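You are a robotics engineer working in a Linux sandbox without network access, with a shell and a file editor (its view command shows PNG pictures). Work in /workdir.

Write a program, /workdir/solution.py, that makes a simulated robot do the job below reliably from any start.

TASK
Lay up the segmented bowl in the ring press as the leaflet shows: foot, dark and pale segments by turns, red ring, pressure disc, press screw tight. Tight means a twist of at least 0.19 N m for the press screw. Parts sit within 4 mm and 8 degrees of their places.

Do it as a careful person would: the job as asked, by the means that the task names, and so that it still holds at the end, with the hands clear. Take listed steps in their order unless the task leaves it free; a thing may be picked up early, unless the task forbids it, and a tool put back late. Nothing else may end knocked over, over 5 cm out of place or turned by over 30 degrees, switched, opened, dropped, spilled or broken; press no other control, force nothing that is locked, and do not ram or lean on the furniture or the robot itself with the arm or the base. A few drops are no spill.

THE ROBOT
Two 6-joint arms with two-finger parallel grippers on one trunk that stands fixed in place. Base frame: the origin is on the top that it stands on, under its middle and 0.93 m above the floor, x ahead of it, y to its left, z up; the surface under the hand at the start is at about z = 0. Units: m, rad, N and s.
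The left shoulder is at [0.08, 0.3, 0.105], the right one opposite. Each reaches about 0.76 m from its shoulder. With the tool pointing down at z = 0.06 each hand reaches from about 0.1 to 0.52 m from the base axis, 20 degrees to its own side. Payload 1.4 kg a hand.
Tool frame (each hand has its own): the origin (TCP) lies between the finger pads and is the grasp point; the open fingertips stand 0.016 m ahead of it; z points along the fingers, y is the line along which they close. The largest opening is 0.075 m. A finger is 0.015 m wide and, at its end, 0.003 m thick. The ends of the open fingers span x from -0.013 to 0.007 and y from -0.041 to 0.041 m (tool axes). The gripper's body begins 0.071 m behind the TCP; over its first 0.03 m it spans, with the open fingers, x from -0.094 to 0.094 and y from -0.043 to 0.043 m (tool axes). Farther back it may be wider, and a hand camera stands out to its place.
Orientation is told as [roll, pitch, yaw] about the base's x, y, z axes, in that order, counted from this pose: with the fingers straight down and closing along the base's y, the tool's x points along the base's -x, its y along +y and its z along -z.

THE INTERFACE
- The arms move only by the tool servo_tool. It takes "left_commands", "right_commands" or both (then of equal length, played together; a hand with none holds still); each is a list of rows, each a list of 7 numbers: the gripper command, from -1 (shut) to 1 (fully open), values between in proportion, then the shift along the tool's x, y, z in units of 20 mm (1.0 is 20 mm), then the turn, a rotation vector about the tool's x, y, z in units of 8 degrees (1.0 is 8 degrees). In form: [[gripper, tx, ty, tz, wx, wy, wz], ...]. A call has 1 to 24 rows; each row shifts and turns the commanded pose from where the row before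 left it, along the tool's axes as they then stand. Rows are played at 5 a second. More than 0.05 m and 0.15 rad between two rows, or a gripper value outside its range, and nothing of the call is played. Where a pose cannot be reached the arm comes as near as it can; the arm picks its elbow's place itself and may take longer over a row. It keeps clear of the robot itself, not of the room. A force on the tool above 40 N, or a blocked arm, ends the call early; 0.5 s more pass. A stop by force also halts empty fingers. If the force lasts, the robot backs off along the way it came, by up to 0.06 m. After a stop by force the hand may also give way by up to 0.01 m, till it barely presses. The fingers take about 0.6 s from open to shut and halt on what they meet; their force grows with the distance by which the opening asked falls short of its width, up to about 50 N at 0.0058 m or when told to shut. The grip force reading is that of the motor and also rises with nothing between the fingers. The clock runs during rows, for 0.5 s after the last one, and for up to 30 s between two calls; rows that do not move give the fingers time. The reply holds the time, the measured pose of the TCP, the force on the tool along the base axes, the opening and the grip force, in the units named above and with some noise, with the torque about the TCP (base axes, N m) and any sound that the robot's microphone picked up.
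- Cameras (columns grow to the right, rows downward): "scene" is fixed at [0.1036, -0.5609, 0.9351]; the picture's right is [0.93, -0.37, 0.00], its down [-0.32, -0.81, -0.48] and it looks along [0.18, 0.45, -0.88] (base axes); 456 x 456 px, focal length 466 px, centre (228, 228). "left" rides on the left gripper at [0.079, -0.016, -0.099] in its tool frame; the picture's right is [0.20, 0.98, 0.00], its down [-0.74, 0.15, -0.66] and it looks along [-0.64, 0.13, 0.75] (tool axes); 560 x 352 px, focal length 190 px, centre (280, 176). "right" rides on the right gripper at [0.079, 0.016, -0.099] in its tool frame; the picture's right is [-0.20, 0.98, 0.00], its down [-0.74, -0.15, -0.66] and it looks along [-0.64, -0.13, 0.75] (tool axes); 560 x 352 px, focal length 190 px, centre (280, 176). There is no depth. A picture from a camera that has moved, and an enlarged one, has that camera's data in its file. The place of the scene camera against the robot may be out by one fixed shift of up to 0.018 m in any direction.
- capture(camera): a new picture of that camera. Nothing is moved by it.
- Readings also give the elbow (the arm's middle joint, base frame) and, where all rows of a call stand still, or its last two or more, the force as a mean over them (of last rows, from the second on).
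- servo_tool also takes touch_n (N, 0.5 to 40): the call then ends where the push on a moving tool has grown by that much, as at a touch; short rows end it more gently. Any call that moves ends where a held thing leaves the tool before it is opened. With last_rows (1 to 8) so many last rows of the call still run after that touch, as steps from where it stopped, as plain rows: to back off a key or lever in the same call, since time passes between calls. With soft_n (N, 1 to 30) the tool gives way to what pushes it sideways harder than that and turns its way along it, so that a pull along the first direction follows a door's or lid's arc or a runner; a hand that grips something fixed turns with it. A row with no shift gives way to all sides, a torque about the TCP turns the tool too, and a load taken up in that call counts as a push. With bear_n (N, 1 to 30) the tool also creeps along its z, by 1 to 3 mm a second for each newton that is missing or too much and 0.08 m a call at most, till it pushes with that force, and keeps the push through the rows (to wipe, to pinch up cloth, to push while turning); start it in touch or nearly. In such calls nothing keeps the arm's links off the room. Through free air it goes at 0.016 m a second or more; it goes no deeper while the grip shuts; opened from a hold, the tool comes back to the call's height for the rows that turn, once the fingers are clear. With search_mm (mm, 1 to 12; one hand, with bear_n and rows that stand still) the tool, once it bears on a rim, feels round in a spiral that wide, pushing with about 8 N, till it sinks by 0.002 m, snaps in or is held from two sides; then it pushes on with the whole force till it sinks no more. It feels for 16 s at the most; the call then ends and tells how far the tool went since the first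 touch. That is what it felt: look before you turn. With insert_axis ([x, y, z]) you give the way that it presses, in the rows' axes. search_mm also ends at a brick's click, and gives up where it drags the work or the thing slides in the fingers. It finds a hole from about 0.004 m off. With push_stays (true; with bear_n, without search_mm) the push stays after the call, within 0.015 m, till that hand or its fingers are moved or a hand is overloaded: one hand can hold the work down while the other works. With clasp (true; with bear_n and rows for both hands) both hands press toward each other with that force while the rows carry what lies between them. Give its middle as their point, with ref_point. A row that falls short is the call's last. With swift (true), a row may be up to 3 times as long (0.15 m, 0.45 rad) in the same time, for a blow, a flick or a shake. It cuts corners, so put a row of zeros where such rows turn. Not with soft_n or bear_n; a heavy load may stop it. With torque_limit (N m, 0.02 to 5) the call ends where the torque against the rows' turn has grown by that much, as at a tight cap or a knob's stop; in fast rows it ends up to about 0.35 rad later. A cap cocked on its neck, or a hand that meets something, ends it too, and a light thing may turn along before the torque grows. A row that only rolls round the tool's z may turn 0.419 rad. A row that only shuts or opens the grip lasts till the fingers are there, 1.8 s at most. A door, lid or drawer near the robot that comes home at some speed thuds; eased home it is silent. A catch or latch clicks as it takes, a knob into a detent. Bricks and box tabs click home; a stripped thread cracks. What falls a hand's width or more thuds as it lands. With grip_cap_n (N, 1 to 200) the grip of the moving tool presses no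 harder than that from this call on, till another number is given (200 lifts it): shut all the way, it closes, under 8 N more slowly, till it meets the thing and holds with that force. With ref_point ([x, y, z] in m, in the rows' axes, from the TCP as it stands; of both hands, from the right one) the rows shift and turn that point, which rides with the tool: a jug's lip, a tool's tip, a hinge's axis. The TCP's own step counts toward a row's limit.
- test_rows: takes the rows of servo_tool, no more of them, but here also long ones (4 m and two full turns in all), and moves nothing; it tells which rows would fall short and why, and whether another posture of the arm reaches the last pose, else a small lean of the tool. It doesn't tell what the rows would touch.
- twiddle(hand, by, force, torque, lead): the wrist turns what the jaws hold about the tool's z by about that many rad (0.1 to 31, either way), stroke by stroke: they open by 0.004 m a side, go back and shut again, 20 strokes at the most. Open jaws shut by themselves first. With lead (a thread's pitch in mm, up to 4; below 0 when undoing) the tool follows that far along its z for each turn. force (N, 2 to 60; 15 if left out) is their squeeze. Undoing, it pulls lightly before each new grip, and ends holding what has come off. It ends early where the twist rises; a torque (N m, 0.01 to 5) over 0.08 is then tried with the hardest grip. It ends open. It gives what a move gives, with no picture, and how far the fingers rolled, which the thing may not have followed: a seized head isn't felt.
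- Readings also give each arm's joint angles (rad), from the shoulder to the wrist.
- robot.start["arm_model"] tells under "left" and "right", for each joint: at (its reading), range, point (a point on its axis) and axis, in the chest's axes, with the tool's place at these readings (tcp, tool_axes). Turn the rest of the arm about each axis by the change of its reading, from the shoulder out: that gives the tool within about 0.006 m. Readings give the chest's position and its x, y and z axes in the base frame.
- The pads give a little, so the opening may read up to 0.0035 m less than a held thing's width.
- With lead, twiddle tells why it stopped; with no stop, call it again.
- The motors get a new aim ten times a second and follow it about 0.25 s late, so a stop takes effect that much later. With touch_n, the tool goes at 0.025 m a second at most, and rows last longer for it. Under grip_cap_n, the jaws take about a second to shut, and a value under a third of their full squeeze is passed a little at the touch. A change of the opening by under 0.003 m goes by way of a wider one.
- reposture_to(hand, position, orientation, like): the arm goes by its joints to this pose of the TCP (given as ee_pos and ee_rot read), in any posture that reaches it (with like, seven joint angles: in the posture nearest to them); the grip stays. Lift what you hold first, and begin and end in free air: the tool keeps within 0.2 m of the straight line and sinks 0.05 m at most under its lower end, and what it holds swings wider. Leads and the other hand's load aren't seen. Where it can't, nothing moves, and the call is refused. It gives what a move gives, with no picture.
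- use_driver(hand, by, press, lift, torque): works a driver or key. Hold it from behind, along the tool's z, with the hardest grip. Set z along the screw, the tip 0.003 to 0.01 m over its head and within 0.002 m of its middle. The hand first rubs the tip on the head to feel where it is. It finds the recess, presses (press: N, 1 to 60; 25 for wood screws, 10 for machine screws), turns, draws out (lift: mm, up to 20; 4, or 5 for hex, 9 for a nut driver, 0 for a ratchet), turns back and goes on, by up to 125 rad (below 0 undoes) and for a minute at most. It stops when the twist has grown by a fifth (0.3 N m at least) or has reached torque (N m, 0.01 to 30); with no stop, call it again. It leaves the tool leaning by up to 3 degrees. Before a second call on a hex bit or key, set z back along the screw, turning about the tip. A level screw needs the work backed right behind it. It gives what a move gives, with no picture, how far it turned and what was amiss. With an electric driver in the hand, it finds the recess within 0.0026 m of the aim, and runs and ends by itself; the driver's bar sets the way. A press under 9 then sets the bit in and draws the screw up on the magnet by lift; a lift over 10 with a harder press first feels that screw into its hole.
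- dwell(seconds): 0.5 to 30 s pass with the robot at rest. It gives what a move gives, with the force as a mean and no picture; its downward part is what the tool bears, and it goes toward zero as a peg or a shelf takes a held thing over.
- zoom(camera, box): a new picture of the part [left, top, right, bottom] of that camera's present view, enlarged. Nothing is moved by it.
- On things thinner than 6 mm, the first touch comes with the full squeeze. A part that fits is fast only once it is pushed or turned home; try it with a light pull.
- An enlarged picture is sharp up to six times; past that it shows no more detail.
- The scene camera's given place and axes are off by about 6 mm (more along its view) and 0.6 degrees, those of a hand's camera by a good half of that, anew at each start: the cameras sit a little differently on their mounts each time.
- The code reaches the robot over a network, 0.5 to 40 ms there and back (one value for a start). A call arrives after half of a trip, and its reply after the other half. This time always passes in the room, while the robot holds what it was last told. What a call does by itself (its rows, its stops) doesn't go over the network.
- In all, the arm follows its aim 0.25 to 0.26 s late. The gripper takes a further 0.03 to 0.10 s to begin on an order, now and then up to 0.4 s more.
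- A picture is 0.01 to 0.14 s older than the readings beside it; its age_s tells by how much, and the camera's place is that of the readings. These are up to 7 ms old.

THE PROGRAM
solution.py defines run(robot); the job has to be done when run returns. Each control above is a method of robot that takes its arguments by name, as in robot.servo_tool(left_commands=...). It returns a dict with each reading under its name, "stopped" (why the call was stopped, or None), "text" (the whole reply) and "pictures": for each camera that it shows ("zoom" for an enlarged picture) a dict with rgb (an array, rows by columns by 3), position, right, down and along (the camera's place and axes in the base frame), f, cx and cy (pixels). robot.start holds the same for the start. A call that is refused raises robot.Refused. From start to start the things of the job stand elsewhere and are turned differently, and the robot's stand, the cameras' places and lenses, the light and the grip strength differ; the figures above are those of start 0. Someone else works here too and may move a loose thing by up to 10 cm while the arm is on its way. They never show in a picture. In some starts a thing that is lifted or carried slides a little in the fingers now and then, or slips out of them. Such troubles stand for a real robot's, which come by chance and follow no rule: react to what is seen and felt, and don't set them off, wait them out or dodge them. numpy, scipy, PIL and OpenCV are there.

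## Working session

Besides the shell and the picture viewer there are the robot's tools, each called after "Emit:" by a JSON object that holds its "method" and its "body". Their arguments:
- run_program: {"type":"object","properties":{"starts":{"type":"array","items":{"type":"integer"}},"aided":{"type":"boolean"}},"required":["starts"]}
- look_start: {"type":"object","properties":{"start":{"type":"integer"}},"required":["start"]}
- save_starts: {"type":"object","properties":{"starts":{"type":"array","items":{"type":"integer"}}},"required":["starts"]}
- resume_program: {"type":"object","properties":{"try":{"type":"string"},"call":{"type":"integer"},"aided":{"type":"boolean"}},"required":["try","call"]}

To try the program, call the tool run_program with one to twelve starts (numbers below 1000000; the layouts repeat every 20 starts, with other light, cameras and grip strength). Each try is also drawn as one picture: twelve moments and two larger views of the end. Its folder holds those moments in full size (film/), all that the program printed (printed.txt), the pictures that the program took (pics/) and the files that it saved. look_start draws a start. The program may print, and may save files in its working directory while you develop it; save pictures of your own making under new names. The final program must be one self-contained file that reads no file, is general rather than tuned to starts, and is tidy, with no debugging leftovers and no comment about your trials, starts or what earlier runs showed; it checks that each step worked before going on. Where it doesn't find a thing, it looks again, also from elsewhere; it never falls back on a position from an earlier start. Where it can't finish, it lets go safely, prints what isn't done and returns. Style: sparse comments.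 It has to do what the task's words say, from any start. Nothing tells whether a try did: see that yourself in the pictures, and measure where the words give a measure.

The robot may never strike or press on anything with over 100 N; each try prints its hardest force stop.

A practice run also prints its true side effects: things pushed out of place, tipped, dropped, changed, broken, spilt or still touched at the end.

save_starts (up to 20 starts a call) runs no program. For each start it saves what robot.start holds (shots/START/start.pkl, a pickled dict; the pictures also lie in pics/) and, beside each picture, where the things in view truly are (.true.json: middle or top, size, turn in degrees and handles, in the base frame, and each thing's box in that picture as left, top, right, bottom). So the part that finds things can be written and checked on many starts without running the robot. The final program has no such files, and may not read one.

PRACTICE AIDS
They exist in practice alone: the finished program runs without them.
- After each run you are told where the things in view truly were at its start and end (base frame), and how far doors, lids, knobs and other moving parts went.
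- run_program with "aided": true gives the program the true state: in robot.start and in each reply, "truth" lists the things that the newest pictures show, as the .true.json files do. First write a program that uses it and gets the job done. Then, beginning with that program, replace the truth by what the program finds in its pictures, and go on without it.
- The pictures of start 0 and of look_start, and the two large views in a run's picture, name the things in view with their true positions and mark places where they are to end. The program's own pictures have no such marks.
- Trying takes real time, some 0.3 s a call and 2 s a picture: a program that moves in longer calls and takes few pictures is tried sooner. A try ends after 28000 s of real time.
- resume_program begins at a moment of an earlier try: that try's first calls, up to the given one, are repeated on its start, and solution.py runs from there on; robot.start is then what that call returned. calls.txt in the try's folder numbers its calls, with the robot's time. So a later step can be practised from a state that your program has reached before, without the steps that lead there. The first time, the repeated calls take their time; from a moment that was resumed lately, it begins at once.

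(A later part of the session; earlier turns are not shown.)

```bash
cd /workdir; cat src/d_arm.py
```

```text
# ---------------------------------------------------------------- an arm

FRICTION = np.array([0.17, 0.38, 0.40, 0.30, 0.24, 0.23]) * DEG
ERROR_SPREAD = np.r_[[2 * DEG] * 6, 0.025, 0.025, 0.008, [0.7 * DEG] * 3, [0.001] * 3, [0.4 * DEG] * 3]


class Trouble(Exception):
    """A step did not work out and has to be planned anew."""


class Arm:
    """One arm with its camera. Poses are true ones: the readings are corrected by an error model
    (joint zeros, stand and tool) that is fitted to sightings of the press."""

    def __init__(self, robot, side):
        self.robot, self.side = robot, side
        self.sign = 1 if side == "left" else -1
        self.chain = Chain(robot.start["arm_model"][side], np.array(robot.start["chest position"]))
        self.read(robot.start)
        self.aim, self.sag_known = self.q.copy(), False
        self.opening = self.gap
        self.lens = inv(self.chain.forward(self.q)) @ camera_of(robot.start["pictures"][side])
        self.mount = self.lens
        self.mounts, self.casts, self.sightings = [], [], []
        self.set_error(np.zeros(18))
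        self.held = None

    def read(self, reply):
        R = Rotation.from_euler("xyz", reply[self.side + "_ee_rot"]).as_matrix() @ TOOL_DOWN
        self.take_pose(pose(reply[self.side + "_ee_pos"], R), np.delete(reply[self.side + "_joint angles"], 2))
        self.gap = reply[self.side + "_finger_gap"]

    def take_pose(self, T, near):
        q = self.chain.inverse(T)
        self.q = near if q is None else near + wrap(q - near)

    def set_error(self, error):
        self.error = error
        self.stand = pose(self.chain.base) @ from_twist(error[6:12]) @ pose(-self.chain.base)
        self.flange = from_twist(error[12:])
        self.local = np.eye(4)

    def forward(self, q):
        return self.local @ self.stand @ self.chain.forward(q + self.error[:6]) @ self.flange

    def inverse(self, T):
        q = self.chain.inverse(inv(self.local @ self.stand) @ T @ inv(self.flange))
        return None if q is None else q - self.error[:6]

    def margin(self, T):
        return self.chain.margin(self.inverse(T))

    def eased(self, T, margin=2 * DEG):
        """The pose, leaned outward as little as it takes to be in reach, and that lean."""
        across = unit(np.cross(T[:3, 3] - self.chain.base, UP))
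        for lean in np.r_[0:12, 12:60:3] * DEG:
            leaned = pose(T[:3, 3], rot(across * lean) @ T[:3, :3])
            if self.margin(leaned) > margin:
                return leaned, lean
        return T, math.pi

    @property
    def tool(self):
        return self.forward(self.q)

    def calibrate(self, press, seen, covariance):
        """Takes in a sighting of the press (its pose in the camera's frame)."""
        noise = spread(0.4, 0.15)
        sighting = (self.q.copy(), press, seen, np.linalg.inv(covariance + noise @ noise))
        self.sightings = self.sightings[:10] + self.sightings[10:][-30:] + [sighting]
        for _ in range(2):
            self.set_error(self.error + self.error_step())
        self.local = press @ inv(self.tool @ self.mount @ seen)

    def error_step(self):
        matrix = np.diag(ERROR_SPREAD ** -2.0)
        vector = -self.error / ERROR_SPREAD ** 2
        for q, press, seen, weight in self.sightings:
            T, points, axes = self.chain.frames(q + self.error[:6])
            found = T @ self.flange @ self.mount @ seen
            slope = np.zeros((18, 6))
            slope[:6] = np.c_[np.cross(axes, found[:3, 3] - points), axes]
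            for first, frame in ((6, pose(self.chain.base)), (12, T)):
                ways = frame[:3, :3].T
                slope[first:first + 3, :3] = ways
                slope[first + 3:first + 6] = np.c_[np.cross(ways, found[:3, 3] - frame[:3, 3]), ways]
            slope = (slope.reshape(36, 3) @ found[:3, :3]).reshape(18, 6)
            miss = twist_of(inv(self.stand @ found) @ press)
            weight = weight / (1 + miss @ weight @ miss / 60)
            matrix += slope @ weight @ slope.T
            vector += slope @ weight @ miss
        return np.linalg.solve(matrix, vector)

    def look(self, at=None, zoom=3.0):
        """A picture of the hand camera, enlarged on the given points if that helps."""
        picture = None
        if at is not None:
            frame = self.robot.start["pictures"][self.side]
            full = np.array(frame["rgb"].shape[1::-1])
            local = apply(inv(self.tool @ self.mount), at)
            pixels = np.clip(local[:, :2] / np.maximum(local[:, 2:], 0.01) * frame["f"] + full / 2, 0, full)
            share = max(((np.ptp(pixels, axis=0) + 24) / full).max(), 1 / zoom)
            if share < 0.9:
                size = np.array([35, 22]) * math.ceil(share * 16)
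                corner = np.clip((pixels.min(0) + pixels.max(0) - size) / 2, 0, full - size).astype(int)
                edges = [int(v) for v in (*corner, *(corner + size))]
                picture = self.robot.zoom(camera=self.side, box=edges)["pictures"]["zoom"]
        if picture is None:
            picture = self.robot.capture(camera=self.side)["pictures"][self.side]
        self.take_pose(camera_of(picture) @ inv(self.lens), self.q)
        cast = colour_cast(picture["rgb"])
        if cast is not None:
            self.casts = self.casts[-8:] + [cast]
        cast = np.median(self.casts, axis=0) if self.casts else np.zeros(2, np.float32)
        view = View(picture, self.tool @ self.mount, cast)
        view.hand = [(hand_shape(round(self.gap * 1000)), self.tool)]
        view.number = self.robot.count + 1  # dev
        return view

    def find_fingers(self, view):
        """Measures where the camera sits on the gripper, from the outline of the open fingers."""
        (shape, tool), = view.hand
        view.hand = []
        fit = Fit(view, shape, view.camera @ inv(self.lens), spread(3, 0.3))
        if fit.cover > 0.5:
            self.mounts.append(twist_of(inv(self.lens) @ inv(fit.T) @ view.camera))
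            self.mount = self.lens @ from_twist(np.median(self.mounts, axis=0))
        view.camera = tool @ self.mount
        view.hand = [(shape, tool)]

    def rows(self, aims):
        poses = [self.chain.forward(q) for q in (self.aim, *aims)]
        steps = np.array([twist_of(inv(a) @ b) for a, b in zip(poses, poses[1:])])
        return np.c_[np.full(len(steps), self.opening / OPEN * 2 - 1), steps[:, :3] / 0.02, steps[:, 3:] / (8 * DEG)]

    def clears_body(self, T):
        """Whether the robot's own body leaves room for the tool at a pose, with a little to spare."""
        inward = np.r_[self.chain.base[:2] - T[:2, 3], 0]
        if norm(inward) > 0.19 and norm(T[:2, 3]) > 0.22:
            return True
        q = self.inverse(pose(0.003 * unit(inward)) @ T)
        rows = self.rows(np.linspace(self.aim, q, 9)[1:])
        return "fall short" not in self.robot.test_rows(**{self.side + "_commands": rows.tolist()})["text"]

    def play(self, aims, **options):
        """Sends the joint aims as rows. Returns why the motion was stopped, or None."""
        for first in range(0, len(aims), 24):
            rows = self.rows(aims[first:first + 24])
            if (np.linalg.norm(rows[:, 1:].reshape(-1, 2, 3), axis=2) > (2.4, 1.04)).any():
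                options["swift"] = True
            self.reply = self.robot.servo_tool(**{self.side + "_commands": rows.tolist()}, **options)
            self.read(self.reply)
            if self.reply["stopped"]:  # dev
                note("stopped", self.side, self.reply["stopped"])  # dev
            if self.reply["stopped"] or "bear_n" in options:
                self.aim, self.sag_known = self.q.copy(), False
                return self.reply["stopped"]
            self.aim = aims[first:first + 24][-1]
        return None

    def follow(self, path, learn=0.25 * DEG, **options):
        """Moves through joint positions, aiming past each by what friction holds the joints back.

        What the joints still miss at the end is taken, by up to `learn`, as sag and allowed for from then on.
        """
        path = np.array(path)
        steps = np.diff(path, axis=0, prepend=[self.q])
        ahead, aims = np.zeros(6), []
        for q, step in zip(path, steps):
            ahead = np.clip(ahead + step / (0.15 * DEG), -1, 1)
            aims.append(q + FRICTION * ahead)
        stopped = self.play(aims, **options)
        if learn and not stopped:
            miss = path[-1] - self.q
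            self.aim = self.aim - (np.clip(0.4 * miss, -learn, learn) if self.sag_known else 0.8 * miss)
            self.sag_known = True
        return stopped

    def line(self, T, step=0.015, **options):
        """Moves the tool in a straight line, by at most `step` a row."""
        start = self.tool
        way = twist_of(inv(start) @ T)
        count = max(1, math.ceil(max(norm(way[:3]), norm(way[3:]) * 0.15) / step))
        path = [self.inverse(blend(start, T, (i + 1) / count)) for i in range(count)]
        if min(self.chain.margin(q) for q in path) < 0:
            raise Trouble("out of reach")
        return self.follow(path, **options)

    def settle(self, T, within, tries=4):
        """Corrects the tool's pose until it is within the given distances (along its own axes)."""
        for _ in range(tries):
            miss = twist_of(inv(T) @ self.tool)
            if (abs(miss[:3]) < within).all() and norm(miss[3:]) < 1.0 * DEG:
                return
            self.line(T, 0.004)

    def swing(self, corners, step=0.06):
        """Moves through free air by way of the given joint positions, easing in and out."""
        corners = np.array([self.q, *corners])
        lengths = []
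        for a, b in zip(corners, corners[1:]):
            poses = [self.chain.forward(a + (b - a) * s) for s in np.linspace(0, 1, 5)]
            ways = np.array([twist_of(inv(u) @ v) for u, v in zip(poses, poses[1:])])
            lengths.append(4 * (np.linalg.norm(ways.reshape(-1, 2, 3), axis=2) / (step, 4 * step)).max() + 1e-6)
        marks = np.r_[0, np.cumsum(lengths)]
        count = math.ceil(marks[-1]) + 1
        speed = np.r_[0.5, np.ones(max(0, count - 2)), 0.5]
        along = np.cumsum(speed) / speed.sum() * marks[-1]
        path = np.array([np.interp(along, marks, joint) for joint in corners.T]).T
        if self.follow(path, 1.5 * DEG) or abs(self.q - path[-1]).max() > 4 * DEG:
            self.relax()
            raise Trouble("the way is blocked")

    def relax(self):
        """Takes back what the aim lies beyond the place where the arm is."""
        self.play(np.linspace(self.aim, self.q, 2 + int(abs(self.aim - self.q).max() / (3 * DEG)))[1:])

    def grip(self, opening):
        self.opening = min(opening, OPEN)
        self.play([self.aim])
```

```bash
cd /workdir; cat src/f_plan.py
```

```text
# ---------------------------------------------------------------- planning

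def clearance(shape, T, items):
    """Least distance of a shape from the (shape, pose) pairs, up to FAR."""
    least = FAR
    for other, U in items:
        between = inv(U) @ T
        corners = apply(between, shape.corners)
        if (corners.min(0) < other.corners.max(0) + least).all() and (corners.max(0) > other.corners.min(0) - least).all():
            least = min(least, other.distance(apply(between, shape.skin)),
                        shape.distance(apply(inv(between), other.skin)))
    return least


def lowest(shape, T):
    return apply(T, shape.corners)[:, 2].min()


class Move:
    """Who takes which part how, and where it goes (None: to its goal)."""

    def __init__(self, cost, arm, part, grip, stop=None):
        self.cost, self.arm, self.part, self.grip, self.stop = cost, arm, part, grip, stop


class Planner:
    def __init__(self, scene, arms):
        self.scene, self.arms = scene, arms

    def obstacles(self, but=()):
        fixed = [(shape, np.eye(4)) for shape in STANDS]
        if self.scene.press is not None:
            fixed += [(shape, self.scene.press) for shape in KEEP_OUT]
        return self.scene.items(but=but) + fixed

    def reach_cost(self, arm, tool, rise=0.03):
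        """How awkward a tool pose is for an arm that also has to rise from it; None if out of reach."""
        if tool[2, 2] > -0.42 or arm.sign * tool[1, 3] < -0.16:
            return None
        margin = min(arm.margin(tool), arm.margin(shift(z=max(rise / 2, rise - 0.015)) @ tool))
        if margin < 2.5 * DEG or arm.margin(shift(z=rise) @ tool) < -4 * DEG:
            return None
        reach = norm(tool[:2, 3] - arm.chain.base[:2])
        return (6 * DEG / margin) ** 1.5 + (reach / 0.5) ** 6 + (0.1 / reach) ** 4

    def room_cost(self, tool, T, part, gap):
        """How tight it is for the hand at a part that rests at T; None if too tight."""
        hand = hand_bulk(round(gap * 1000))
        others = self.obstacles([part])
        room = min(lowest(hand, tool) - lowest(part.kind.shape, T), clearance(hand, tool, others))
        if room > 0.0005:
            room = min(room, clearance(hand, shift(z=0.02) @ tool, others))
        return None if room < 0.0005 else 0.004 / (room + 0.001)

    def opening(self, part, T, grip):
        """The widest useful opening for taking a part at T, and what it costs; None if the hand has no room."""
        for extra, penalty in ((0.013, 0), (0.009, 0.5), (0.006, 1.5)):
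            gap = min(OPEN, grip.width + extra)
            cost = self.room_cost(T @ grip.G, T, part, gap)
            if cost is not None and (cost < 1.2 or extra < 0.01):
                return gap, cost + penalty
        return None

    def pick_cost(self, arm, part, T, grip):
        cost = self.reach_cost(arm, T @ grip.G, part.kind.lift if tilt_of(T) < 0.8 else 0.03)
        found = None if cost is None else self.opening(part, T, grip)
        return found and cost + found[1] + grip.cost

    def best_goal(self, arm, part, goals, G, width):
        """The cheapest of the goal poses for a part held by G, with its cost; None if there is none."""
        costs = [(self.reach_cost(arm, T @ G, part.kind.rise), i) for i, T in enumerate(goals)]
        for cost, i in sorted(pair for pair in costs if pair[0] is not None)[:4]:
            if self.room_cost(goals[i] @ G, goals[i], part, width + 0.005) is not None:
                return goals[i], cost
        return None

    def spots(self, part, near):
        """Free, flat places on the mat where a part can be set down, nearest first."""
        radius = np.linalg.norm(part.kind.shape.corners - part.kind.shape.corners.mean(axis=0), axis=1).max()
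        radius = min(radius, 0.068)
        cells = int(radius / 0.01) + 1
        flat = cv2.blur(self.scene.mat.astype(np.float32), (2 * cells + 1,) * 2, borderType=cv2.BORDER_CONSTANT)
        closed = cv2.morphologyEx(self.scene.mat.astype(np.uint8), cv2.MORPH_CLOSE, np.ones((7, 7)))
        level = cv2.erode(closed, np.ones((2 * cells + 1,) * 2), borderValue=0) * (flat > 0.4)
        spots = self.scene.cells[::2, ::2][level[::2, ::2] > 0]
        spots = spots[np.argsort(np.linalg.norm(spots[:, :2] - near[:2], axis=1))]
        others, pillar = self.obstacles([part]), Shape().solid(slab(ngon(radius, 8), 0, 0.04))
        return list(itertools.islice((spot for spot in spots if clearance(pillar, pose(spot), others) > 0.006), 60))

    @staticmethod
    def stops(kind, spots, rests):
        """The poses of a part that rests on one of the spots, turned like one of `rests` but for its heading."""
        poses = []
        for rest, yaw in itertools.product(rests, range(0, 360, 30)):
            R = rot(UP * yaw * DEG) @ rest
            corners = kind.shape.corners @ R.T
            foot = np.r_[(corners.min(axis=0) + corners.max(axis=0))[:2] / 2, corners[:, 2].min()]
            poses.append(pose(-foot, R))
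        return [pose(spot) @ T for spot in spots for T in poses]

    def plan(self, parts, goals):
        """The next move that brings one of the parts to one of the goals, or nearer to it."""
        kind = parts[0].kind
        finishes = {}
        for arm, grip in itertools.product(self.arms, kind.grips):
            found = None if grip.rests else self.best_goal(arm, parts[0], goals, grip.G, grip.width)
            if found:
                finishes[arm, grip] = found[1] + grip.cost
        starts = []
        for part, arm, grip in itertools.product(parts, self.arms, kind.grips):
            cost = self.pick_cost(arm, part, part.T, grip)
            if cost and arm.clears_body(part.T @ grip.G):
                starts.append(Move(cost + 2 * part.failures + 8 * ((arm, grip) in part.bad_grips), arm, part, grip))
        starts.sort(key=lambda move: move.cost)
        direct = [Move(move.cost + finishes[move.arm, move.grip], move.arm, move.part, move.grip)
                  for move in starts if (move.arm, move.grip) in finishes]
        best = min(direct, key=lambda move: move.cost, default=None)
        if (best is None or best.cost > 6) and starts:
            spots = self.spots(starts[0].part, np.array([0.27, 0.6 * goals[0][1, 3]]))
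            indirect = self.by_way_of_stop(starts, finishes, spots)
            if indirect and (best is None or indirect.cost + 2.5 < best.cost):
                best = indirect
            for move in starts[:30] if best is None else ():
                far = [spot for spot in spots if norm(spot - move.part.T[:3, 3]) > 0.04]
                T = self.any_stop(move.arm, move.part, move.grip, move.grip.G, far)
                if T is not None:
                    return Move(move.cost + 20, move.arm, move.part, move.grip, T)
        return best

    def by_way_of_stop(self, starts, finishes, spots):
        """A move to a place on the mat from which another grip reaches the goal."""
        part = starts[0].part
        kind = part.kind
        starts = [move for move in starts if kind is SCREW or not move.grip.rests][:40]
        finishes = sorted(finishes.items(), key=lambda item: item[1])[:90]
        onward = []
        for T in self.stops(kind, spots[::2] if kind is not SCREW else spots[::8], kind.rests) if starts else ():
            costs = [(self.reach_cost(arm, T @ grip.G), cost, i) for i, ((arm, grip), cost) in enumerate(finishes)]
            costs = [(reach + cost, i) for reach, cost, i in costs if reach is not None]
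            onward += [(cost, T, finishes[i][0]) for cost, i in sorted(costs)[:2]]
        onward.sort(key=lambda option: option[0])
        options = []
        for cost, T, finish in onward[:250]:
            for move in starts:
                reach = self.reach_cost(move.arm, T @ move.grip.G)
                if reach is not None:
                    options.append((cost + move.cost + reach, T, move, finish))
        options.sort(key=lambda option: option[0])
        best = None
        for cost, T, move, (arm, grip) in options[:150]:
            if best and cost + 0.6 > best.cost:
                break
            leave = self.room_cost(T @ move.grip.G, T, move.part, move.grip.width + 0.01)
            take = leave and self.opening(move.part, T, grip)
            if take and (best is None or cost + leave + take[1] < best.cost):
                best = Move(cost + leave + take[1], move.arm, move.part, move.grip, T)
        return best

    def any_stop(self, arm, part, grip, G, spots):
        """A pose on one of the spots in which the arm can leave a part that it holds by G."""
        stops = self.stops(part.kind, spots, grip.rests or part.kind.rests)
        costs = [(self.reach_cost(arm, T @ G), i) for i, T in enumerate(stops)]
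        for _, i in sorted((cost + 2 * i / len(stops), i) for cost, i in costs if cost is not None)[:150]:
            tool = stops[i] @ G
            if self.room_cost(tool, stops[i], part, grip.width + 0.01) is not None and arm.clears_body(tool):
                return stops[i]
        return None

    def route(self, arm, goal):
        """Joint positions by way of which the arm gets to `goal` high enough over everything."""
        others = self.obstacles([arm.held])
        others += [(hand_bulk(75), other.tool) for other in self.arms if other is not arm]
        moving = [(hand_bulk(round(max(arm.gap, arm.opening) * 1000)), np.eye(4))]
        if arm.held:
            moving.append((arm.held.kind.shape, arm.hold))

        def room(q):
            tool = arm.forward(q)
            return min(min(clearance(shape, tool @ T, others), lowest(shape, tool @ T) - MAT_TOP) for shape, T in moving)

        def raised(q, height):
            T = arm.forward(q)
            up = max(0.0, height - T[2, 3]) / norm(T[:2, 3] - arm.chain.base[:2])
            return q - (0, min(up, 35 * DEG), 0, 0, 0, 0)

        ends = np.array([room(arm.q), room(goal)])
        best = None
        for height in (0, 0.11, 0.14, 0.17, 0.21, 0.25, 0.3):
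            corners = [arm.q, raised(arm.q, height), raised(goal, height), goal]
            path = np.vstack([np.linspace(a, b, 1 + math.ceil(abs(b - a).max() / (6 * DEG) + apart(
                arm.forward(a), arm.forward(b)) / 0.03), endpoint=False) for a, b in zip(corners, corners[1:])])
            worst = FAR
            for q in path:
                gone = np.array([abs(q - end).max() for end in (arm.q, goal)])
                worst = min(worst, room(q) - min(0.018, *(ends - 0.002 + 0.02 * gone)))
                if best and worst < best[0]:
                    break
            if best is None or worst > best[0]:
                best = worst, corners[1:]
            if worst >= 0:
                break
        note("route", height, best[0], ends)  # dev
        return best[1]
```

```bash
cd /workdir; cat src/g_job.py
```

```text
# ---------------------------------------------------------------- the job

SEGMENT_WAY_IN = {WALNUT: 0.0055, MAPLE: 0.0055, RED: 0.008}


class Place:
    """Where a part belongs, in the press's frame."""

    def __init__(self, name, kind, T):
        self.name, self.kind, self.T = name, kind, T
        self.part = None


def ring_place(number, kind, apothem, bottom, phase):
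    T = turn(z=(number * 45 + phase - 90) * DEG) @ shift(0, apothem, bottom + COURSE / 2)
    return Place(f"{kind.name} segment at {number * 45 + phase} degrees", kind, T)


def lay_up():
    order = (4, 5, 6, 7, 0, 1, 2, 3)
    places = [Place("foot", FOOT, shift(z=FOOT_THICK / 2))]
    places += [ring_place(i, MAPLE if i % 2 else WALNUT, 0.0455, 0, 0) for i in order]
    places += [ring_place(i, RED, 0.058, COURSE, 22.5) for i in order]
    places.append(Place("pressure disc", DISC, shift(z=2 * COURSE + PLATE + HUB / 2)))
    places.append(Place("press screw", SCREW, shift(z=2 * COURSE + PLATE + HUB + 0.019)))
    return places


class Job:
    def __init__(self, robot):
        self.robot = robot
        self.arms = [Arm(robot, "left"), Arm(robot, "right")]
        self.scene = Scene()
        self.planner = Planner(self.scene, self.arms)
        self.places = lay_up()
        self.outlooks = [(arm, q) for arm in self.arms for q in self.high_postures(arm)]

    # ------------------------------------------------------------ getting about

    @staticmethod
    def posture(arm, swing, reach, height, roll):
        way = rot(UP * swing)
        T = pose((*(arm.chain.base + way[:, 0] * reach)[:2], height), way @ rot(UP * roll) @ TOOL_DOWN)
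        T, lean = arm.eased(T, 5 * DEG)
        return arm.inverse(T) if lean < 35 * DEG else None

    def high_postures(self, arm):
        grid = itertools.product(range(-80, 51, 16), (0.2, 0.28, 0.36), (-105, -55, 0, 55, 105))
        postures = [self.posture(arm, arm.sign * swing * DEG, reach, 0.18, roll * DEG) for swing, reach, roll in grid]
        return [q for q in postures if q is not None and lowest(hand_bulk(75), arm.forward(q)) > 0.15]

    def park(self, arm):
        q = self.posture(arm, arm.sign * 18 * DEG, 0.2, 0.19, 0)
        if abs(arm.q - q).max() > 12 * DEG:
            arm.swing(self.planner.route(arm, q))

    def travel(self, arm, q):
        for other in self.arms:
            if other is not arm:
                self.park(other)
        arm.local = np.eye(4)
        arm.swing(self.planner.route(arm, q))

    def travel_over(self, arm, T, height):
        arm.local = np.eye(4)
        over, lean = arm.eased(shift(z=height) @ T)
        if lean > 1:
            raise Trouble("out of reach")
        self.travel(arm, arm.inverse(over))

    def rise(self, arm, height, step=0.01):
        arm.line(arm.eased(shift(z=height) @ arm.tool, 0.5 * DEG)[0], step)

    # ------------------------------------------------------------ looking

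    def in_sight(self, arm, q, points):
        """How well the camera would see each of the points from a posture, from 0 to 1."""
        tool = arm.forward(q)
        camera = tool @ arm.mount
        local = apply(inv(camera), points)
        far = np.linalg.norm(local, axis=1)
        seen = (abs(local[:, 0]) < 1.25 * local[:, 2]) & (abs(local[:, 1]) < 0.75 * local[:, 2])
        seen &= camera[2, 3] - points[:, 2] > 0.5 * far
        seen[seen] = ~hand_shape(75).hides(arm.mount[:3, 3], apply(inv(tool), points[seen]), 0.008)
        return seen * np.clip((0.55 - far) / 0.25, 0, 1)

    def usable_outlooks(self):
        fixed = self.planner.obstacles(self.scene.parts)
        return [(arm, q) for arm, q in self.outlooks if clearance(hand_bulk(75), arm.forward(q), fixed) > 0.015]

    def explore(self, points, wish, tries):
        """Goes from outlook to outlook, each time to where most of the wished-for points show."""
        outlooks = self.usable_outlooks()
        sight = np.array([self.in_sight(arm, q, points) for arm, q in outlooks])
        for _ in range(tries):
            effort = np.array([1 + 0.25 * abs(q - arm.q).max() for arm, q in outlooks])
            best = np.argmax(sight @ wish / effort)
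            wish = wish * (1 - 0.9 * sight[best])
            sight[best] = 0
            arm, q = outlooks[best]
            self.travel(arm, q)
            yield arm

    def find_press(self):
        points = box((0.3, 0.4), np.arange(-0.3, 0.31, 0.05), (PRESS_TOP,))
        for arm in self.explore(points, np.exp(-(points[:, 1] / 0.2) ** 2), 12):
            view = arm.look()
            arm.find_fingers(view)
            if self.scene.sight_press(arm, view):
                return
        raise Trouble("the press is not to be found")

    def calibrate(self, arm):
        """Looks at the press from postures that differ as much as they can."""
        rim = apply(self.scene.press, slab(ngon(0.07, 8), 0, 0.01))
        postures = [q for other, q in self.usable_outlooks() if other is arm]
        sight = np.array([self.in_sight(arm, q, rim).mean() for q in postures])
        for _ in range(9):
            if len(arm.sightings) >= 5 and len(arm.mounts) >= 3:
                return
            new = [min((norm((q - old) * (2, 2, 2, 2, 2, 0.6)) for old, *_ in arm.sightings), default=1) for q in postures]
            best = np.argmax(sight * np.minimum(new, 1.5))
            sight[best] = 0
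            self.travel(arm, postures[best])
            arm.find_fingers(arm.look())
            self.scene.sight_press(arm, arm.look(apply(self.scene.press, PRESS.corners), 2.5))
        if len(arm.sightings) < 3:
            raise Trouble(f"the {arm.side} hand cannot make out the press")

    def settle_frame(self):
        """Puts the press where the two arms, taken together, saw it."""
        named = np.array([arm.chain.base for arm in self.arms])
        found = np.array([apply(arm.stand, arm.chain.base) for arm in self.arms])
        named_across, found_across = named[0] - named[1], found[0] - found[1]
        change = turn(z=math.atan2(named_across[1], named_across[0]) - math.atan2(found_across[1], found_across[0]))
        change[:2, 3] = (named.mean(axis=0) - apply(change, found.mean(axis=0)))[:2]
        self.scene.press = change @ self.scene.press
        for arm in self.arms:
            arm.sightings = [(q, self.scene.press, seen, weight) for q, _, seen, weight in arm.sightings]
            for _ in range(3):
                arm.set_error(arm.error + arm.error_step())

    def missing(self):
        return [kind for kind in KINDS if len(self.scene.of_kind(kind)) < kind.count]

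    def survey(self, done, near=None):
        """Looks the table over until `done()`; later rounds look closer."""
        cells = self.scene.cells[::3, ::3].reshape(-1, 3)
        cells = cells[(abs(cells[:, 1] - self.scene.press[1, 3]) < 0.52) & (cells[:, 0] > 0.12) & (cells[:, 0] < 0.57)]
        wish = np.ones(len(cells)) if near is None else 0.03 + np.exp(-np.linalg.norm(cells - near, axis=1) / 0.08)
        for count, arm in enumerate(self.explore(cells, wish, 22)):
            self.scene.observe(arm.look())
            for x, y in itertools.product((-0.6, 0.6), (-0.4, 0.4)) if count >= 8 else ():
                self.scene.observe(arm.look(apply(arm.tool @ arm.mount, box((x - 0.8, x + 0.8), (y - 0.5, y + 0.5), (1,)))))
            if done():
                return

    def look_at_hold(self, arm, press=False):
        """Measures how the held part sits in the fingers, and where the press is."""
        part = arm.held
        part.T = arm.tool @ arm.hold
        points = apply(part.T, part.kind.shape.corners)
        view = arm.look(np.vstack([points, apply(self.scene.press, PRESS.corners)]) if press else points)
        part.T = arm.tool @ arm.hold
        view.hand = [(hand_shape(round(arm.width * 1000)), arm.tool)]
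        others = self.scene.items(part.T, [part])
        axes = arm.hold[:3, :3].T
        fit = Fit(view, part.kind.shape, part.T, spread((2, 1, 2), (1.5, 3, 1.5), axes), others, reaches=(9, 4, 3))
        if fit.score < 0.55:
            for pitch in (0, -15, 15, -30, 30):
                guess = arm.tool @ shift(z=0.008) @ turn(y=pitch * DEG) @ shift(z=-0.008) @ arm.hold
                other = Fit(view, part.kind.shape, guess, spread((5, 1, 5), (2, 8, 2), axes), others, reaches=(24, 9, 4, 3))
                fit = other if other.score > fit.score + 0.03 else fit
        note("hold", view.number, fit.score, fit.cover, millis(inv(part.T) @ fit.T), "gap", arm.gap)  # dev
        if fit.cover > 0.5:
            part.T, part.seen, part.score = fit.T, view, fit.score
            arm.hold = inv(arm.tool) @ part.T
        sighted = not press or self.scene.sight_press(arm, view)
        record(view, self.scene)  # dev
        if fit.cover <= 0.5:
            raise Trouble("the held part cannot be made out")
        return sighted

    # ------------------------------------------------------------ taking and setting down

    def approach(self, move):
        """Brings the open hand over the part, following the part if it has been moved."""
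        arm, part, grip = move.arm, move.part, move.grip
        for _ in range(4):
            if not self.planner.pick_cost(arm, part, part.T, grip) or not arm.clears_body(part.T @ grip.G):
                raise Trouble("the part lies otherwise than thought")
            arm.opening, before = self.planner.opening(part, part.T, grip)[0], part.T
            self.travel_over(arm, part.T @ grip.G, 0.045)
            view = arm.look()
            self.scene.observe(view)
            if part not in self.scene.parts or part.seen is not view:
                raise Trouble("the part is not where it was")
            if apart(before, part.T) < 0.012 and norm(rotvec(inv(before) @ part.T)) < 12 * DEG:
                return

    def pick(self, move):
        arm, part, grip = move.arm, move.part, move.grip
        part.failures += 1
        part.bad_grips.add((arm, grip))
        self.approach(move)
        up = part.T[:3, 2] if tilt_of(part.T) < 50 * DEG else UP
        for height in (0.02, 0):
            found = self.planner.opening(part, part.T, grip)
            if not found:
                raise Trouble("no room for the fingers")
            arm.opening = found[0]
            if not height:
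                arm.settle(pose(up * 0.02) @ part.T @ grip.G, (0.003, 0.0015, 0.005), 3)
            target = arm.eased(pose(up * height) @ part.T @ grip.G, 0.5 * DEG)[0]
            if arm.line(target, 0.01 if height else 0.006) or apart(arm.tool, target) > 0.007:
                note("blocked", millis(inv(target) @ arm.tool), arm.reply[arm.side + "_ft_force"])  # dev
                raise Trouble("the hand met something")
            view = arm.look(apply(part.T, part.kind.shape.corners * 1.3))
            fit = Fit(view, part.kind.shape, part.T, spread(2, 2), self.scene.items(part.T, [part]), reaches=(14, 5, 3))
            note("near", view.number, fit.score, fit.cover, millis(inv(part.T) @ fit.T))  # dev
            if fit.cover < 0.55:
                raise Trouble("the part is not where it was")
            part.T = fit.T
            record(view, self.scene)  # dev
        arm.settle(part.T @ grip.G, (0.002, 0.0012, 0.0015), 3)
        note("grasp off", millis(inv(part.T @ grip.G) @ arm.tool))  # dev
        arm.grip(0)
        if not grip.width - 0.008 < arm.gap < grip.width + (0.007 if part.kind is SCREW else 0.003):
            note("gap", arm.gap)  # dev
            arm.grip(found[0])
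            raise Trouble("the grip is not as wide as the part")
        arm.held, arm.hold, arm.width, arm.way, part.goal = part, inv(grip.G), arm.gap + 0.001, grip, None
        part.bad_grips.clear()
        self.rise(arm, part.kind.lift if tilt_of(part.T) < 0.8 else 0.03, 0.008)
        self.check_grip(arm)
        self.look_at_hold(arm)
        note("in hand", millis(grip.G @ arm.hold))  # dev

    def check_grip(self, arm):
        if arm.gap < arm.width - 0.009:
            raise Trouble("the part has slipped out")

    def carry(self, arm, T, step=0.008, **options):
        """Moves the held part in a straight line to T."""
        stopped = arm.line(arm.eased(T @ inv(arm.hold), 0.5 * DEG)[0], step, **options)
        self.check_grip(arm)
        arm.held.T = arm.tool @ arm.hold
        return stopped

    def release(self, arm, opening):
        part, arm.held = arm.held, None
        part.T = arm.tool @ arm.hold
        arm.play([arm.q + np.clip(arm.aim - arm.q, -FRICTION, FRICTION)])
        arm.grip(opening)
        if abs(arm.tool[2, 1]) > 0.5:
            arm.line(arm.eased(arm.tool @ shift(z=-0.03), 0.5 * DEG)[0], 0.005)
        self.rise(arm, 0.03, 0.006)

    def set_down(self, arm, T):
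        """Sets the held part down on the mat."""
        part = arm.held
        self.travel_over(arm, T @ inv(arm.hold), 0.04)
        self.check_grip(arm)
        self.look_at_hold(arm)
        self.scene.observe(arm.look(), part)
        if clearance(part.kind.shape, T, self.scene.items(T, [part])) < 0.002:
            raise Trouble("the place is not free")
        self.carry(arm, shift(z=0.005) @ T)
        self.carry(arm, shift(z=-0.002) @ T, 0.003, learn=0)
        note("set down", millis(inv(T) @ part.T))  # dev
        self.release(arm, arm.width + 0.01)
        self.scene.observe(arm.look())

    # ------------------------------------------------------------ laying up

    def goals(self, place):
        T = self.scene.press @ place.T
        return [T @ turn(z=angle) for angle in np.arange(0, 2 * math.pi - 1e-6, place.kind.period)]

    def steer(self, arm, target, within, rounds=2, **options):
        """Brings the held part to a pose, by sight, to within the given distances along its own axes."""
        for _ in range(rounds):
            self.look_at_hold(arm, True)
            note("steer", millis(inv(target) @ arm.held.T))  # dev
            for tries in range(5):
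                miss = twist_of(inv(target) @ arm.held.T)
                if (abs(miss[:3]) < within).all() and norm(miss[3:]) < 1.5 * DEG:
                    break
                self.carry(arm, target, 0.004, **options)
            note("   tries", tries, millis(inv(target) @ arm.held.T))  # dev
            if tries == 0:
                return

    def feel(self, arm, force, width):
        """Presses the held part down, feeling round for the place where it sinks in."""
        arm.play([arm.aim] * 3, bear_n=force, search_mm=width, insert_axis=(-arm.tool[2, :3]).tolist())
        note(arm.reply["text"][:600].replace("\n", " | "))  # dev

    def over_place(self, arm, place, offset):
        """Takes the held part over its place. Returns the pose in which it is to be laid."""
        found = self.planner.best_goal(arm, arm.held, self.goals(place), inv(arm.hold), arm.width)
        if not found:
            raise Trouble("the part cannot be laid as it is held")
        self.travel_over(arm, found[0] @ pose(offset) @ inv(arm.hold), 0.015)
        self.check_grip(arm)
        if not self.look_at_hold(arm, True):
            self.rise(arm, 0.03)
            if not self.look_at_hold(arm, True):
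                raise Trouble("the press cannot be made out")
        return found[0]

    def lower_foot(self, arm, goal, attempt):
        """Tilted, the near side of the foot's bore dips beside the bush and is then pushed up to it."""
        away = unit(np.r_[goal[:2, 3] - arm.chain.base[:2], 0])

        def at(out, up, tilt):
            return pose(goal[:3, 3] + away * out + UP * up, rot(np.cross(away, UP) * tilt * DEG) @ goal[:3, :3])

        self.carry(arm, at(-0.0027, 0.008, 6))
        self.steer(arm, at(-0.0027, 0.008, 6), (0.0007, 0.0007, 0.0015))
        for stage in ((-0.0027, 0.0025, 6), (0.004, 0.0015, 6), (0.001, -0.002, 0)):
            self.carry(arm, at(*stage), 0.002, learn=0)
            note("   nest", millis(inv(at(0, 0, 0)) @ arm.held.T), away @ (arm.held.T - goal)[:3, 3] * 1000)  # dev

    def lower_segment(self, arm, goal, attempt):
        """A segment comes in from outside, above the fence or pin, so that it wedges in between its neighbours."""
        out = SEGMENT_WAY_IN[arm.held.kind]
        if not attempt:
            self.carry(arm, goal @ shift(0, out, 0.030))
            self.steer(arm, goal @ shift(0, out, 0.030), (0.001, 0.0015, 0.003), 1)
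        self.carry(arm, goal @ shift(0, out, 0.0095), 0.005)
        self.steer(arm, goal @ shift(0, out, 0.0095), (0.001, 0.002, 0.0015), 1)
        inward = -0.001 * attempt
        self.carry(arm, goal @ shift(0, inward, 0.0095), 0.003, learn=0)
        self.steer(arm, goal @ shift(0, inward, 0.0095), (0.001, 0.0008, 0.002), 1, learn=0)
        self.carry(arm, goal @ shift(0, inward, -0.002), 0.003, learn=0)

    def lower_disc(self, arm, goal, attempt):
        self.carry(arm, goal @ shift(z=0.004))
        self.steer(arm, goal @ shift(z=0.004), (0.0006, 0.0006, 0.0015))
        self.carry(arm, goal @ shift(z=-0.001), 0.003, learn=0)

    def lay(self, arm, place):
        part, kind = arm.held, place.kind
        goal = self.over_place(arm, place, (0, SEGMENT_WAY_IN.get(kind, 0.0), 0.030))
        lower = {FOOT: self.lower_foot, DISC: self.lower_disc}.get(kind, self.lower_segment)
        for attempt in range(5):
            lower(arm, goal, attempt)
            self.look_at_hold(arm, True)
            miss = twist_of(inv(goal) @ part.T)
            note("seat", millis(inv(goal) @ part.T), arm.reply[arm.side + "_ft_force"])  # dev
            if miss[2] < 0.0025 and norm(miss[:2]) < (0.0012 + 0.0003 * attempt if kind is DISC else 0.003):
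                break
            self.carry(arm, shift(z=0.0095 - miss[2]) @ part.T, 0.004)
        else:
            raise Trouble("the part does not go into its place")
        self.release(arm, arm.width + 0.007)
        part.goal, place.part = place, part
        self.inspect(arm)

    def insert(self, arm, place):
        goal = self.over_place(arm, place, (0, 0, 0.1))
        self.steer(arm, goal @ shift(z=0.1), (0.001, 0.001, 0.003))
        arm.look()  # dev
        checkpoint(self, 30)  # dev
        raise Stop  # dev

    def inspect(self, arm):
        """Measures the parts that have been laid."""
        view = arm.look(apply(self.scene.press, PRESS.corners))
        self.scene.sight_press(arm, view)
        for place in self.places:
            part = place.part
            if part is None:
                continue
            fit = Fit(view, part.kind.shape, part.T, spread((1.5, 1.5, 1), (1, 1, 2)), self.scene.items(but=[part]), reaches=(7, 4, 3))
            if fit.count > 30 and fit.cover > 0.6:
                part.take(fit, view)
                goal = min(self.goals(place), key=lambda T: norm(rotvec(inv(T) @ part.T)))
                note("   laid", view.number, place.name, fit.score, fit.count, millis(inv(goal) @ part.T))  # dev
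        record(view, self.scene)  # dev

    def recover(self):
        """Gets the hands free and empty after something went wrong."""
        for arm in self.arms:
            if arm.held and arm.gap < arm.width - 0.009:
                self.scene.parts.remove(arm.held)
                arm.held = None
            if arm.held or arm.tool[2, 3] < 0.06:
                self.rise(arm, 0.04)
            if arm.held:
                spots = self.planner.spots(arm.held, arm.tool[:3, 3])
                T = self.planner.any_stop(arm, arm.held, arm.way, inv(arm.hold), spots)
                self.set_down(arm, T)

    def fill(self, place):
        for _ in range(12):
            try:
                self.recover()
                loose = [part for part in self.scene.of_kind(place.kind) if part.goal is None]
                if not loose:
                    self.survey(lambda: any(part.goal is None for part in self.scene.of_kind(place.kind)))
                    continue
                move = self.planner.plan(loose, self.goals(place))
                if move is None:
                    note("no move")  # dev
                    return False
                note("MOVE", self.robot.t, self.robot.count, place.name, move.arm.side, millis(move.part.T), place.kind.grips.index(move.grip), move.cost, move.stop is not None and millis(move.stop))  # dev
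                self.pick(move)
                if move.stop is None:
                    (self.insert if place.kind is SCREW else self.lay)(move.arm, place)
                    return True
                self.set_down(move.arm, move.stop)
            except Trouble as trouble:
                note("TROUBLE", trouble)  # dev
        return False

    def prepare(self):
        for arm in self.arms:
            arm.opening = OPEN
            arm.swing([arm.q - (0, 16 * DEG, 0, 0, 0, 0)])
        self.find_press()
        for arm in self.arms:
            self.calibrate(arm)
        self.settle_frame()
        self.survey(lambda: not self.missing())
        note("press", millis(self.scene.press), "missing", [kind.name for kind in self.missing()], len(self.scene.parts))  # dev

    def work(self):
        for place in self.places:
            checkpoint(self)  # dev
            if place.part is None and not self.fill(place):
                break
        checkpoint(self)  # dev
        for arm in self.arms:
            self.park(arm)
```

```bash
cd /workdir; cat src/b_vision.py
```

```text
# ---------------------------------------------------------------- pictures

# Colours are (log R/G, log G/B) after white balance. Per material: hue, its
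# spread (degrees), and the range of saturation.
MATERIALS = {
    "maple": (64, 7, 0.18, 0.36),
    "walnut": (36, 6, 0.24, 0.38),
    "foot": (43, 5, 0.44, 0.70),
    "red": (22, 6, 0.52, 1.20),
    "hub": (53, 4, 0.30, 0.58),
    "pale": (56, 5, 0.09, 0.17),
    "fence": (-139, 14, 0.26, 1.20),
}
MAT_COLOUR = np.array([-0.07, 0.056], np.float32)


def chroma(rgb):
    light = np.log(rgb + np.float32(14))
    return light[..., :2] - light[..., 1:]


def likeness(colour, material):
    hue, spread, low, high = MATERIALS[material]
    c, s = math.cos(hue * DEG), math.sin(hue * DEG)
    along = np.maximum(c * colour[..., 0] + s * colour[..., 1], 1e-3)
    across = (c * colour[..., 1] - s * colour[..., 0]) / (along * spread * DEG + 0.006)
    beyond = np.log(along / np.clip(along, low, high)) / 0.13
    return np.exp(-0.5 * (across ** 2 + beyond ** 2))


def colour_cast(rgb):
    """The camera's colour cast, told by the green mat; None if too little of it shows."""
    small = cv2.resize(rgb, None, fx=0.25, fy=0.25, interpolation=cv2.INTER_AREA).astype(np.float32)
    colour = chroma(small)[(small[..., 1] > 70) & (small[..., 1] < 190)]
    centre = MAT_COLOUR
    for radius in (0.07, 0.045, 0.03):
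        near = colour[np.linalg.norm(colour - centre, axis=1) < radius]
        if len(near) < 200:
            return None
        centre = np.median(near, axis=0)
    return centre - MAT_COLOUR


class View:
    """A picture with the pose of its camera."""

    def __init__(self, picture, camera, cast):
        self.rgb = cv2.GaussianBlur(picture["rgb"].astype(np.float32), (0, 0), 0.7)
        self.size = np.array(self.rgb.shape[1::-1])
        self.f = picture["f"]
        self.centre = np.array([picture["cx"] - 0.5, picture["cy"] - 0.5])
        self.camera = camera
        self.cast = cast
        self.hand = []
        self.masks = {}

    def pixels(self, local):
        return local[..., :2] * (self.f / np.maximum(local[..., 2:], 1e-3)) + self.centre

    def project(self, points):
        return self.pixels(apply(inv(self.camera), points))

    def on_plane(self, pixels, z):
        flat = (np.asarray(pixels, float) - self.centre) / self.f
        rays = np.concatenate([flat, np.ones_like(flat[..., :1])], axis=-1) @ self.camera[:3, :3].T
        reach = (z - self.camera[2, 3]) / np.minimum(rays[..., 2:], -1e-3)
        return self.camera[:3, 3] + rays * reach

    def inside(self, pixels, border=2):
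        return ((pixels > border) & (pixels < self.size - 1 - border)).all(axis=-1)

    def sample(self, pixels):
        pixels = pixels.astype(np.float32)
        return cv2.remap(self.rgb, pixels[..., 0], pixels[..., 1], cv2.INTER_LINEAR,
                         borderMode=cv2.BORDER_REPLICATE)

    def outline(self, items, grow=0):
        """Mask of the pixels that the (shape, pose) pairs cover."""
        mask = np.zeros(self.size[::-1], np.uint8)
        for shape, T in items:
            for hull in shape.hulls:
                local = apply(inv(self.camera) @ T, hull)
                if local[:, 2].min() > 0.005:
                    pixels = np.clip(self.pixels(local), -5000, 5000).round().astype(np.int32)
                    cv2.fillConvexPoly(mask, cv2.convexHull(pixels), 1)
        kernel = np.ones((2 * abs(grow) + 1,) * 2)
        return (cv2.dilate(mask, kernel) if grow > 0 else cv2.erode(mask, kernel)) > 0

    def mask(self, material):
        if material not in self.masks:
            mask = (self.likeness(self.rgb, material) > 0.3).astype(np.uint8)
            self.masks[material] = cv2.medianBlur(mask, 3) > 0
        return self.masks[material]

    def likeness(self, rgb, material):
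        colour = chroma(rgb) - self.cast
        if material == "black":
            grey = np.exp(-0.5 * (colour ** 2).sum(axis=-1) / 0.06 ** 2)
            return grey * np.clip((105 - rgb[..., 1]) / 25, 0, 1)
        if material == "mat":
            return np.exp(-0.5 * ((colour - MAT_COLOUR) ** 2).sum(axis=-1) / 0.04 ** 2)
        return likeness(colour, material)


def camera_of(picture):
    axes = np.array([picture["right"], picture["down"], picture["along"]], float).T
    return pose(picture["position"], Rotation.from_matrix(axes).as_matrix())


# ---------------------------------------------------------------- shapes

def ngon(apothem, sides, phase=0.0):
    angle = phase + (np.arange(sides) + 0.5) * 2 * math.pi / sides
    return apothem / math.cos(math.pi / sides) * np.c_[np.cos(angle), np.sin(angle)]


FAR = 0.03


def slab(outline, z0, z1):
    return np.array([(*p, z) for p in outline for z in (z0, z1)])


def box(*ranges):
    return np.array(list(itertools.product(*ranges)), float)


class Shape:
    """The edges of a thing that show in pictures, and the convex solids that hide what is behind it."""

    def __init__(self, material=None, step=0.002):
        self.material = material
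        self.step = step
        self.samples = np.zeros((0, 14))
        self.solids, self.hulls = [], []
        self.corners = np.zeros((0, 3))

    def edge(self, a, b, face1, face2, smooth=False, tinted=True):
        """An edge between two faces; a smooth one shows only as outline."""
        a, b = np.array(a, float), np.array(b, float)
        count = max(1, round(norm(b - a) / self.step))
        points = a + np.outer((np.arange(count) + 0.5) / count, b - a)
        rest = np.r_[unit(b - a), unit(face1), unit(face2), smooth, tinted]
        self.samples = np.vstack([self.samples, np.c_[points, np.tile(rest, (count, 1))]])

    def loop(self, outline, z, facing=1, outward=1, tinted=True):
        for a, b in zip(outline, np.roll(outline, -1, axis=0)):
            side = outward * np.array([b[1] - a[1], a[0] - b[0], 0])
            self.edge((*a, z), (*b, z), side, facing * UP, tinted=tinted)

    def solid(self, corners):
        planes = np.unique(ConvexHull(corners).equations.round(6), axis=0)
        self.solids.append(planes)
        self.hulls.append(corners)
        self.corners = np.vstack([self.corners, corners])
        return self

    def prism(self, outline, z0, z1, smooth=False, top=True, bottom=True, walls=True, tinted=True):
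        if top:
            self.loop(outline, z1, 1, tinted=tinted)
        if bottom:
            self.loop(outline, z0, -1, tinted=tinted)
        along = np.roll(outline, -1, axis=0) - outline
        faces = np.c_[along[:, 1], -along[:, 0], 0 * along[:, 0]]
        if walls:
            for i, p in enumerate(outline):
                self.edge((*p, z0), (*p, z1), faces[i - 1], faces[i], smooth, tinted)
        self.solid(slab(outline[::max(1, len(outline) // 12)], z0, z1))
        return self

    def skin(self):
        """Points along the edges of the solids."""
        points = [self.corners]
        for hull in self.hulls:
            for i, j in {tuple(sorted(pair)) for face in ConvexHull(hull).simplices for pair in zip(face, face[[1, 2, 0]])}:
                count = int(norm(hull[i] - hull[j]) / 0.009)
                points.append(np.linspace(hull[i], hull[j], count + 2)[1:-1])
        points = np.vstack(points)
        return points[np.unique((points / 0.003).round(), axis=0, return_index=True)[1]]

    def distance(self, points):
        """Least distance of the points (in the shape's frame) from the solids; negative inside."""
        low, high = self.corners.min(axis=0) - FAR, self.corners.max(axis=0) + FAR
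        points = points[((points > low) & (points < high)).all(axis=1)]
        if not len(points):
            return FAR
        return min((points @ planes[:, :3].T + planes[:, 3]).max(axis=1).min() for planes in self.solids)

    def hides(self, eye, points, grow):
        """Which of the points (in the shape's frame) are hidden from the eye."""
        hidden = np.zeros(len(points), bool)
        for planes in self.solids:
            at_eye = planes[:, :3] @ eye + planes[:, 3] - grow
            at_point = points @ planes[:, :3].T + planes[:, 3] - grow
            cross = at_eye / (at_eye - at_point + 1e-12)
            enter = np.where(at_eye > 0, np.where(at_point > 0, 2, cross), 0).max(axis=1)
            leave = np.where((at_eye <= 0) & (at_point > 0), cross, 1).min(axis=1)
            hidden |= enter < leave
        return hidden


def hidden_by(view, points, others, grow=0.0007):
    """Which points are hidden by the hand or by other (shape, pose) pairs."""
    hidden = np.zeros(len(points), bool)
    for shape, T in [*view.hand, *others]:
        back = inv(T)
        hidden |= shape.hides(apply(back, view.camera[:3, 3]), apply(back, points), grow)
    return hidden


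class Edges:
    """The edges found in a picture near those that a shape at a given pose would show."""

    def __init__(self, view, shape, T, others, reach):
        eye = apply(inv(T), view.camera[:3, 3])
        rows = shape.samples
        sight = unit(eye - rows[:, :3])
        facing = np.c_[(sight * rows[:, 6:9]).sum(1), (sight * rows[:, 9:12]).sum(1)]
        outline = (facing > 0).sum(1) == 1
        crease = (facing > 0.13).all(1) & (rows[:, 12] == 0)
        to_camera = inv(view.camera) @ T
        local = apply(to_camera, rows[:, :3])
        keep = (outline | crease) & view.inside(view.pixels(local), 4) & (local[:, 2] > 0.02)
        keep[keep] = ~hidden_by(view, apply(T, rows[keep, :3]), others)
        if len(shape.solids) > 1:
            keep[keep] = ~shape.hides(eye, rows[keep, :3], -0.0004)
        rows, local, outline = rows[keep], local[keep], outline[keep]
        self.count = len(rows)
        if self.count < 8:
            self.count = 0
            return
        self.points, self.outline, self.reach = rows[:, :3], outline, reach
        self.pixels = view.pixels(local)
        R = to_camera[:3, :3]
        tangent = unit(view.pixels(local + 1e-4 * rows[:, 3:6] @ R.T) - self.pixels)
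        outward = view.pixels(local + 1e-4 * (rows[:, 6:9] + rows[:, 9:12]) @ R.T) - self.pixels
        normal = tangent[:, ::-1] * (1, -1)
        self.normal = normal * np.where((normal * outward).sum(1) < 0, -1, 1)[:, None]
        pull = np.c_[self.normal, -(self.normal * local[:, :2]).sum(1) / local[:, 2]] * view.f / local[:, 2:]
        pull = pull @ R
        self.slope = np.c_[pull, np.cross(self.points, pull)]

        steps = np.arange(-reach - 3, reach + 4)
        line = self.pixels[:, None] + steps[None, :, None] * self.normal[:, None]
        profile = sum(view.sample(line + k * tangent[:, None]) for k in (-1.5, 0, 1.5)) / 3
        contrast = np.linalg.norm(profile[:, 2:] - profile[:, :-2], axis=2)
        before, here, after = contrast[:, 1:-3], contrast[:, 2:-2], contrast[:, 3:-1]
        relative = here / (profile[:, 3:-3].mean(2) + 40)
        self.weight = np.where((here > before) & (here >= after), relative ** 2 / (relative ** 2 + 0.07 ** 2), 0)
        self.offset = steps[3:-3] + np.clip(0.5 * (after - before) / (2 * here - before - after + 1e-6), -0.5, 0.5)
        if shape.material:
            like = view.likeness(profile, shape.material) ** 0.3
            inner, outer = np.maximum(like[:, :-6], like[:, 1:-5]), like[:, 6:]
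            fits = np.where(outline[:, None], inner * (1 - 0.35 * outer), 0.7 * np.minimum(inner, outer))
            self.weight = self.weight * np.where(rows[:, 13:] > 0, 0.12 + 0.88 * fits, 0.8)

    def support(self, shifts, width):
        """Each sample's best evidence near the given shift, and where that lies."""
        near = self.weight * np.exp(-0.5 * ((self.offset - shifts[:, None]) / width) ** 2)
        best = near.argmax(axis=1)
        index = np.arange(self.count)
        return near[index, best], self.offset[index, best]

    def search(self, mean, root, tries=1500):
        """The pose change, drawn from the prior, that puts most samples on edges."""
        table = cv2.GaussianBlur(cv2.dilate(self.weight.astype(np.float32), np.ones((1, 3))), (5, 1), 1.0)
        table = np.pad(table, ((0, 0), (1, 1)))
        some = np.arange(0, self.count, max(1, self.count // 90))
        gain = (self.slope[some] @ root).astype(np.float32)
        start = (self.slope[some] @ mean + self.reach + 1.5).astype(np.float32)
        rng = np.random.default_rng(0)
        draws = rng.standard_normal((tries, 6), np.float32)
        draws[0] = 0
        for spread in (0.4, 0.15, None):
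            cell = np.clip(draws @ gain.T + start, 0, table.shape[1] - 1).astype(int)
            score = table[some, cell].mean(axis=1) - 0.002 * (draws ** 2).sum(axis=1)
            best = draws[np.argsort(-score)[:12]]
            if spread:
                draws = np.repeat(best, tries // 24, axis=0)
                draws = np.vstack([best, draws + spread * rng.standard_normal(draws.shape, np.float32)])
        return mean + root @ best[0]


def twist_of(T):
    return np.r_[T[:3, 3], rotvec(T)]


def from_twist(twist):
    return pose(twist[:3], rot(twist[3:]))


def spread(shifts, turns, axes=np.eye(3)):
    """Root of a pose covariance: deviations along (mm) and about (degrees) the given axes."""
    root = np.zeros((6, 6))
    root[:3, :3] = axes * (np.ones(3) * shifts * 1e-3)
    root[3:, 3:] = axes * (np.ones(3) * turns * DEG)
    return root


class Fit:
    """Pose of a shape in a picture, from a guess with a spread (in the shape's frame).

    `score` is the mean evidence of the edge samples, `cover` the share of them that lie on an edge.
    """

    def __init__(self, view, shape, guess, root, others=(), reaches=(12, 5, 3), start=None):
        self.T = guess if start is None else start
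        self.score = self.cover = 0.0
        self.count = 0
        self.covariance = root @ root.T
        prior = np.linalg.inv(self.covariance)
        for stage, reach in enumerate(reaches):
            edges = Edges(view, shape, self.T, others, reach)
            if not edges.count:
                self.score = self.cover = self.count = 0
                return
            home = twist_of(inv(self.T) @ guess)
            step = np.zeros(6)
            if reach > 6:
                step = edges.search(home if stage == 0 and start is None else step, root / (1 + 2 * stage))
            gain = min(1.0, 120 / edges.count) * 2.0
            for width in (2.0, 1.4, 1.0, 0.8) if reach > 3 else (1.0, 0.8, 0.7):
                weight, target = edges.support(edges.slope @ step, width)
                weighted = edges.slope.T * (weight * gain)
                information = weighted @ edges.slope + prior
                step = np.linalg.solve(information, weighted @ target + prior @ home)
            self.T = self.T @ from_twist(step)
        weight, _ = edges.support(edges.slope @ step, 0.9)
        self.score, self.cover, self.count = float(weight.mean()), float((weight > 0.15).mean()), edges.count
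        self.covariance = np.linalg.inv(information)
```

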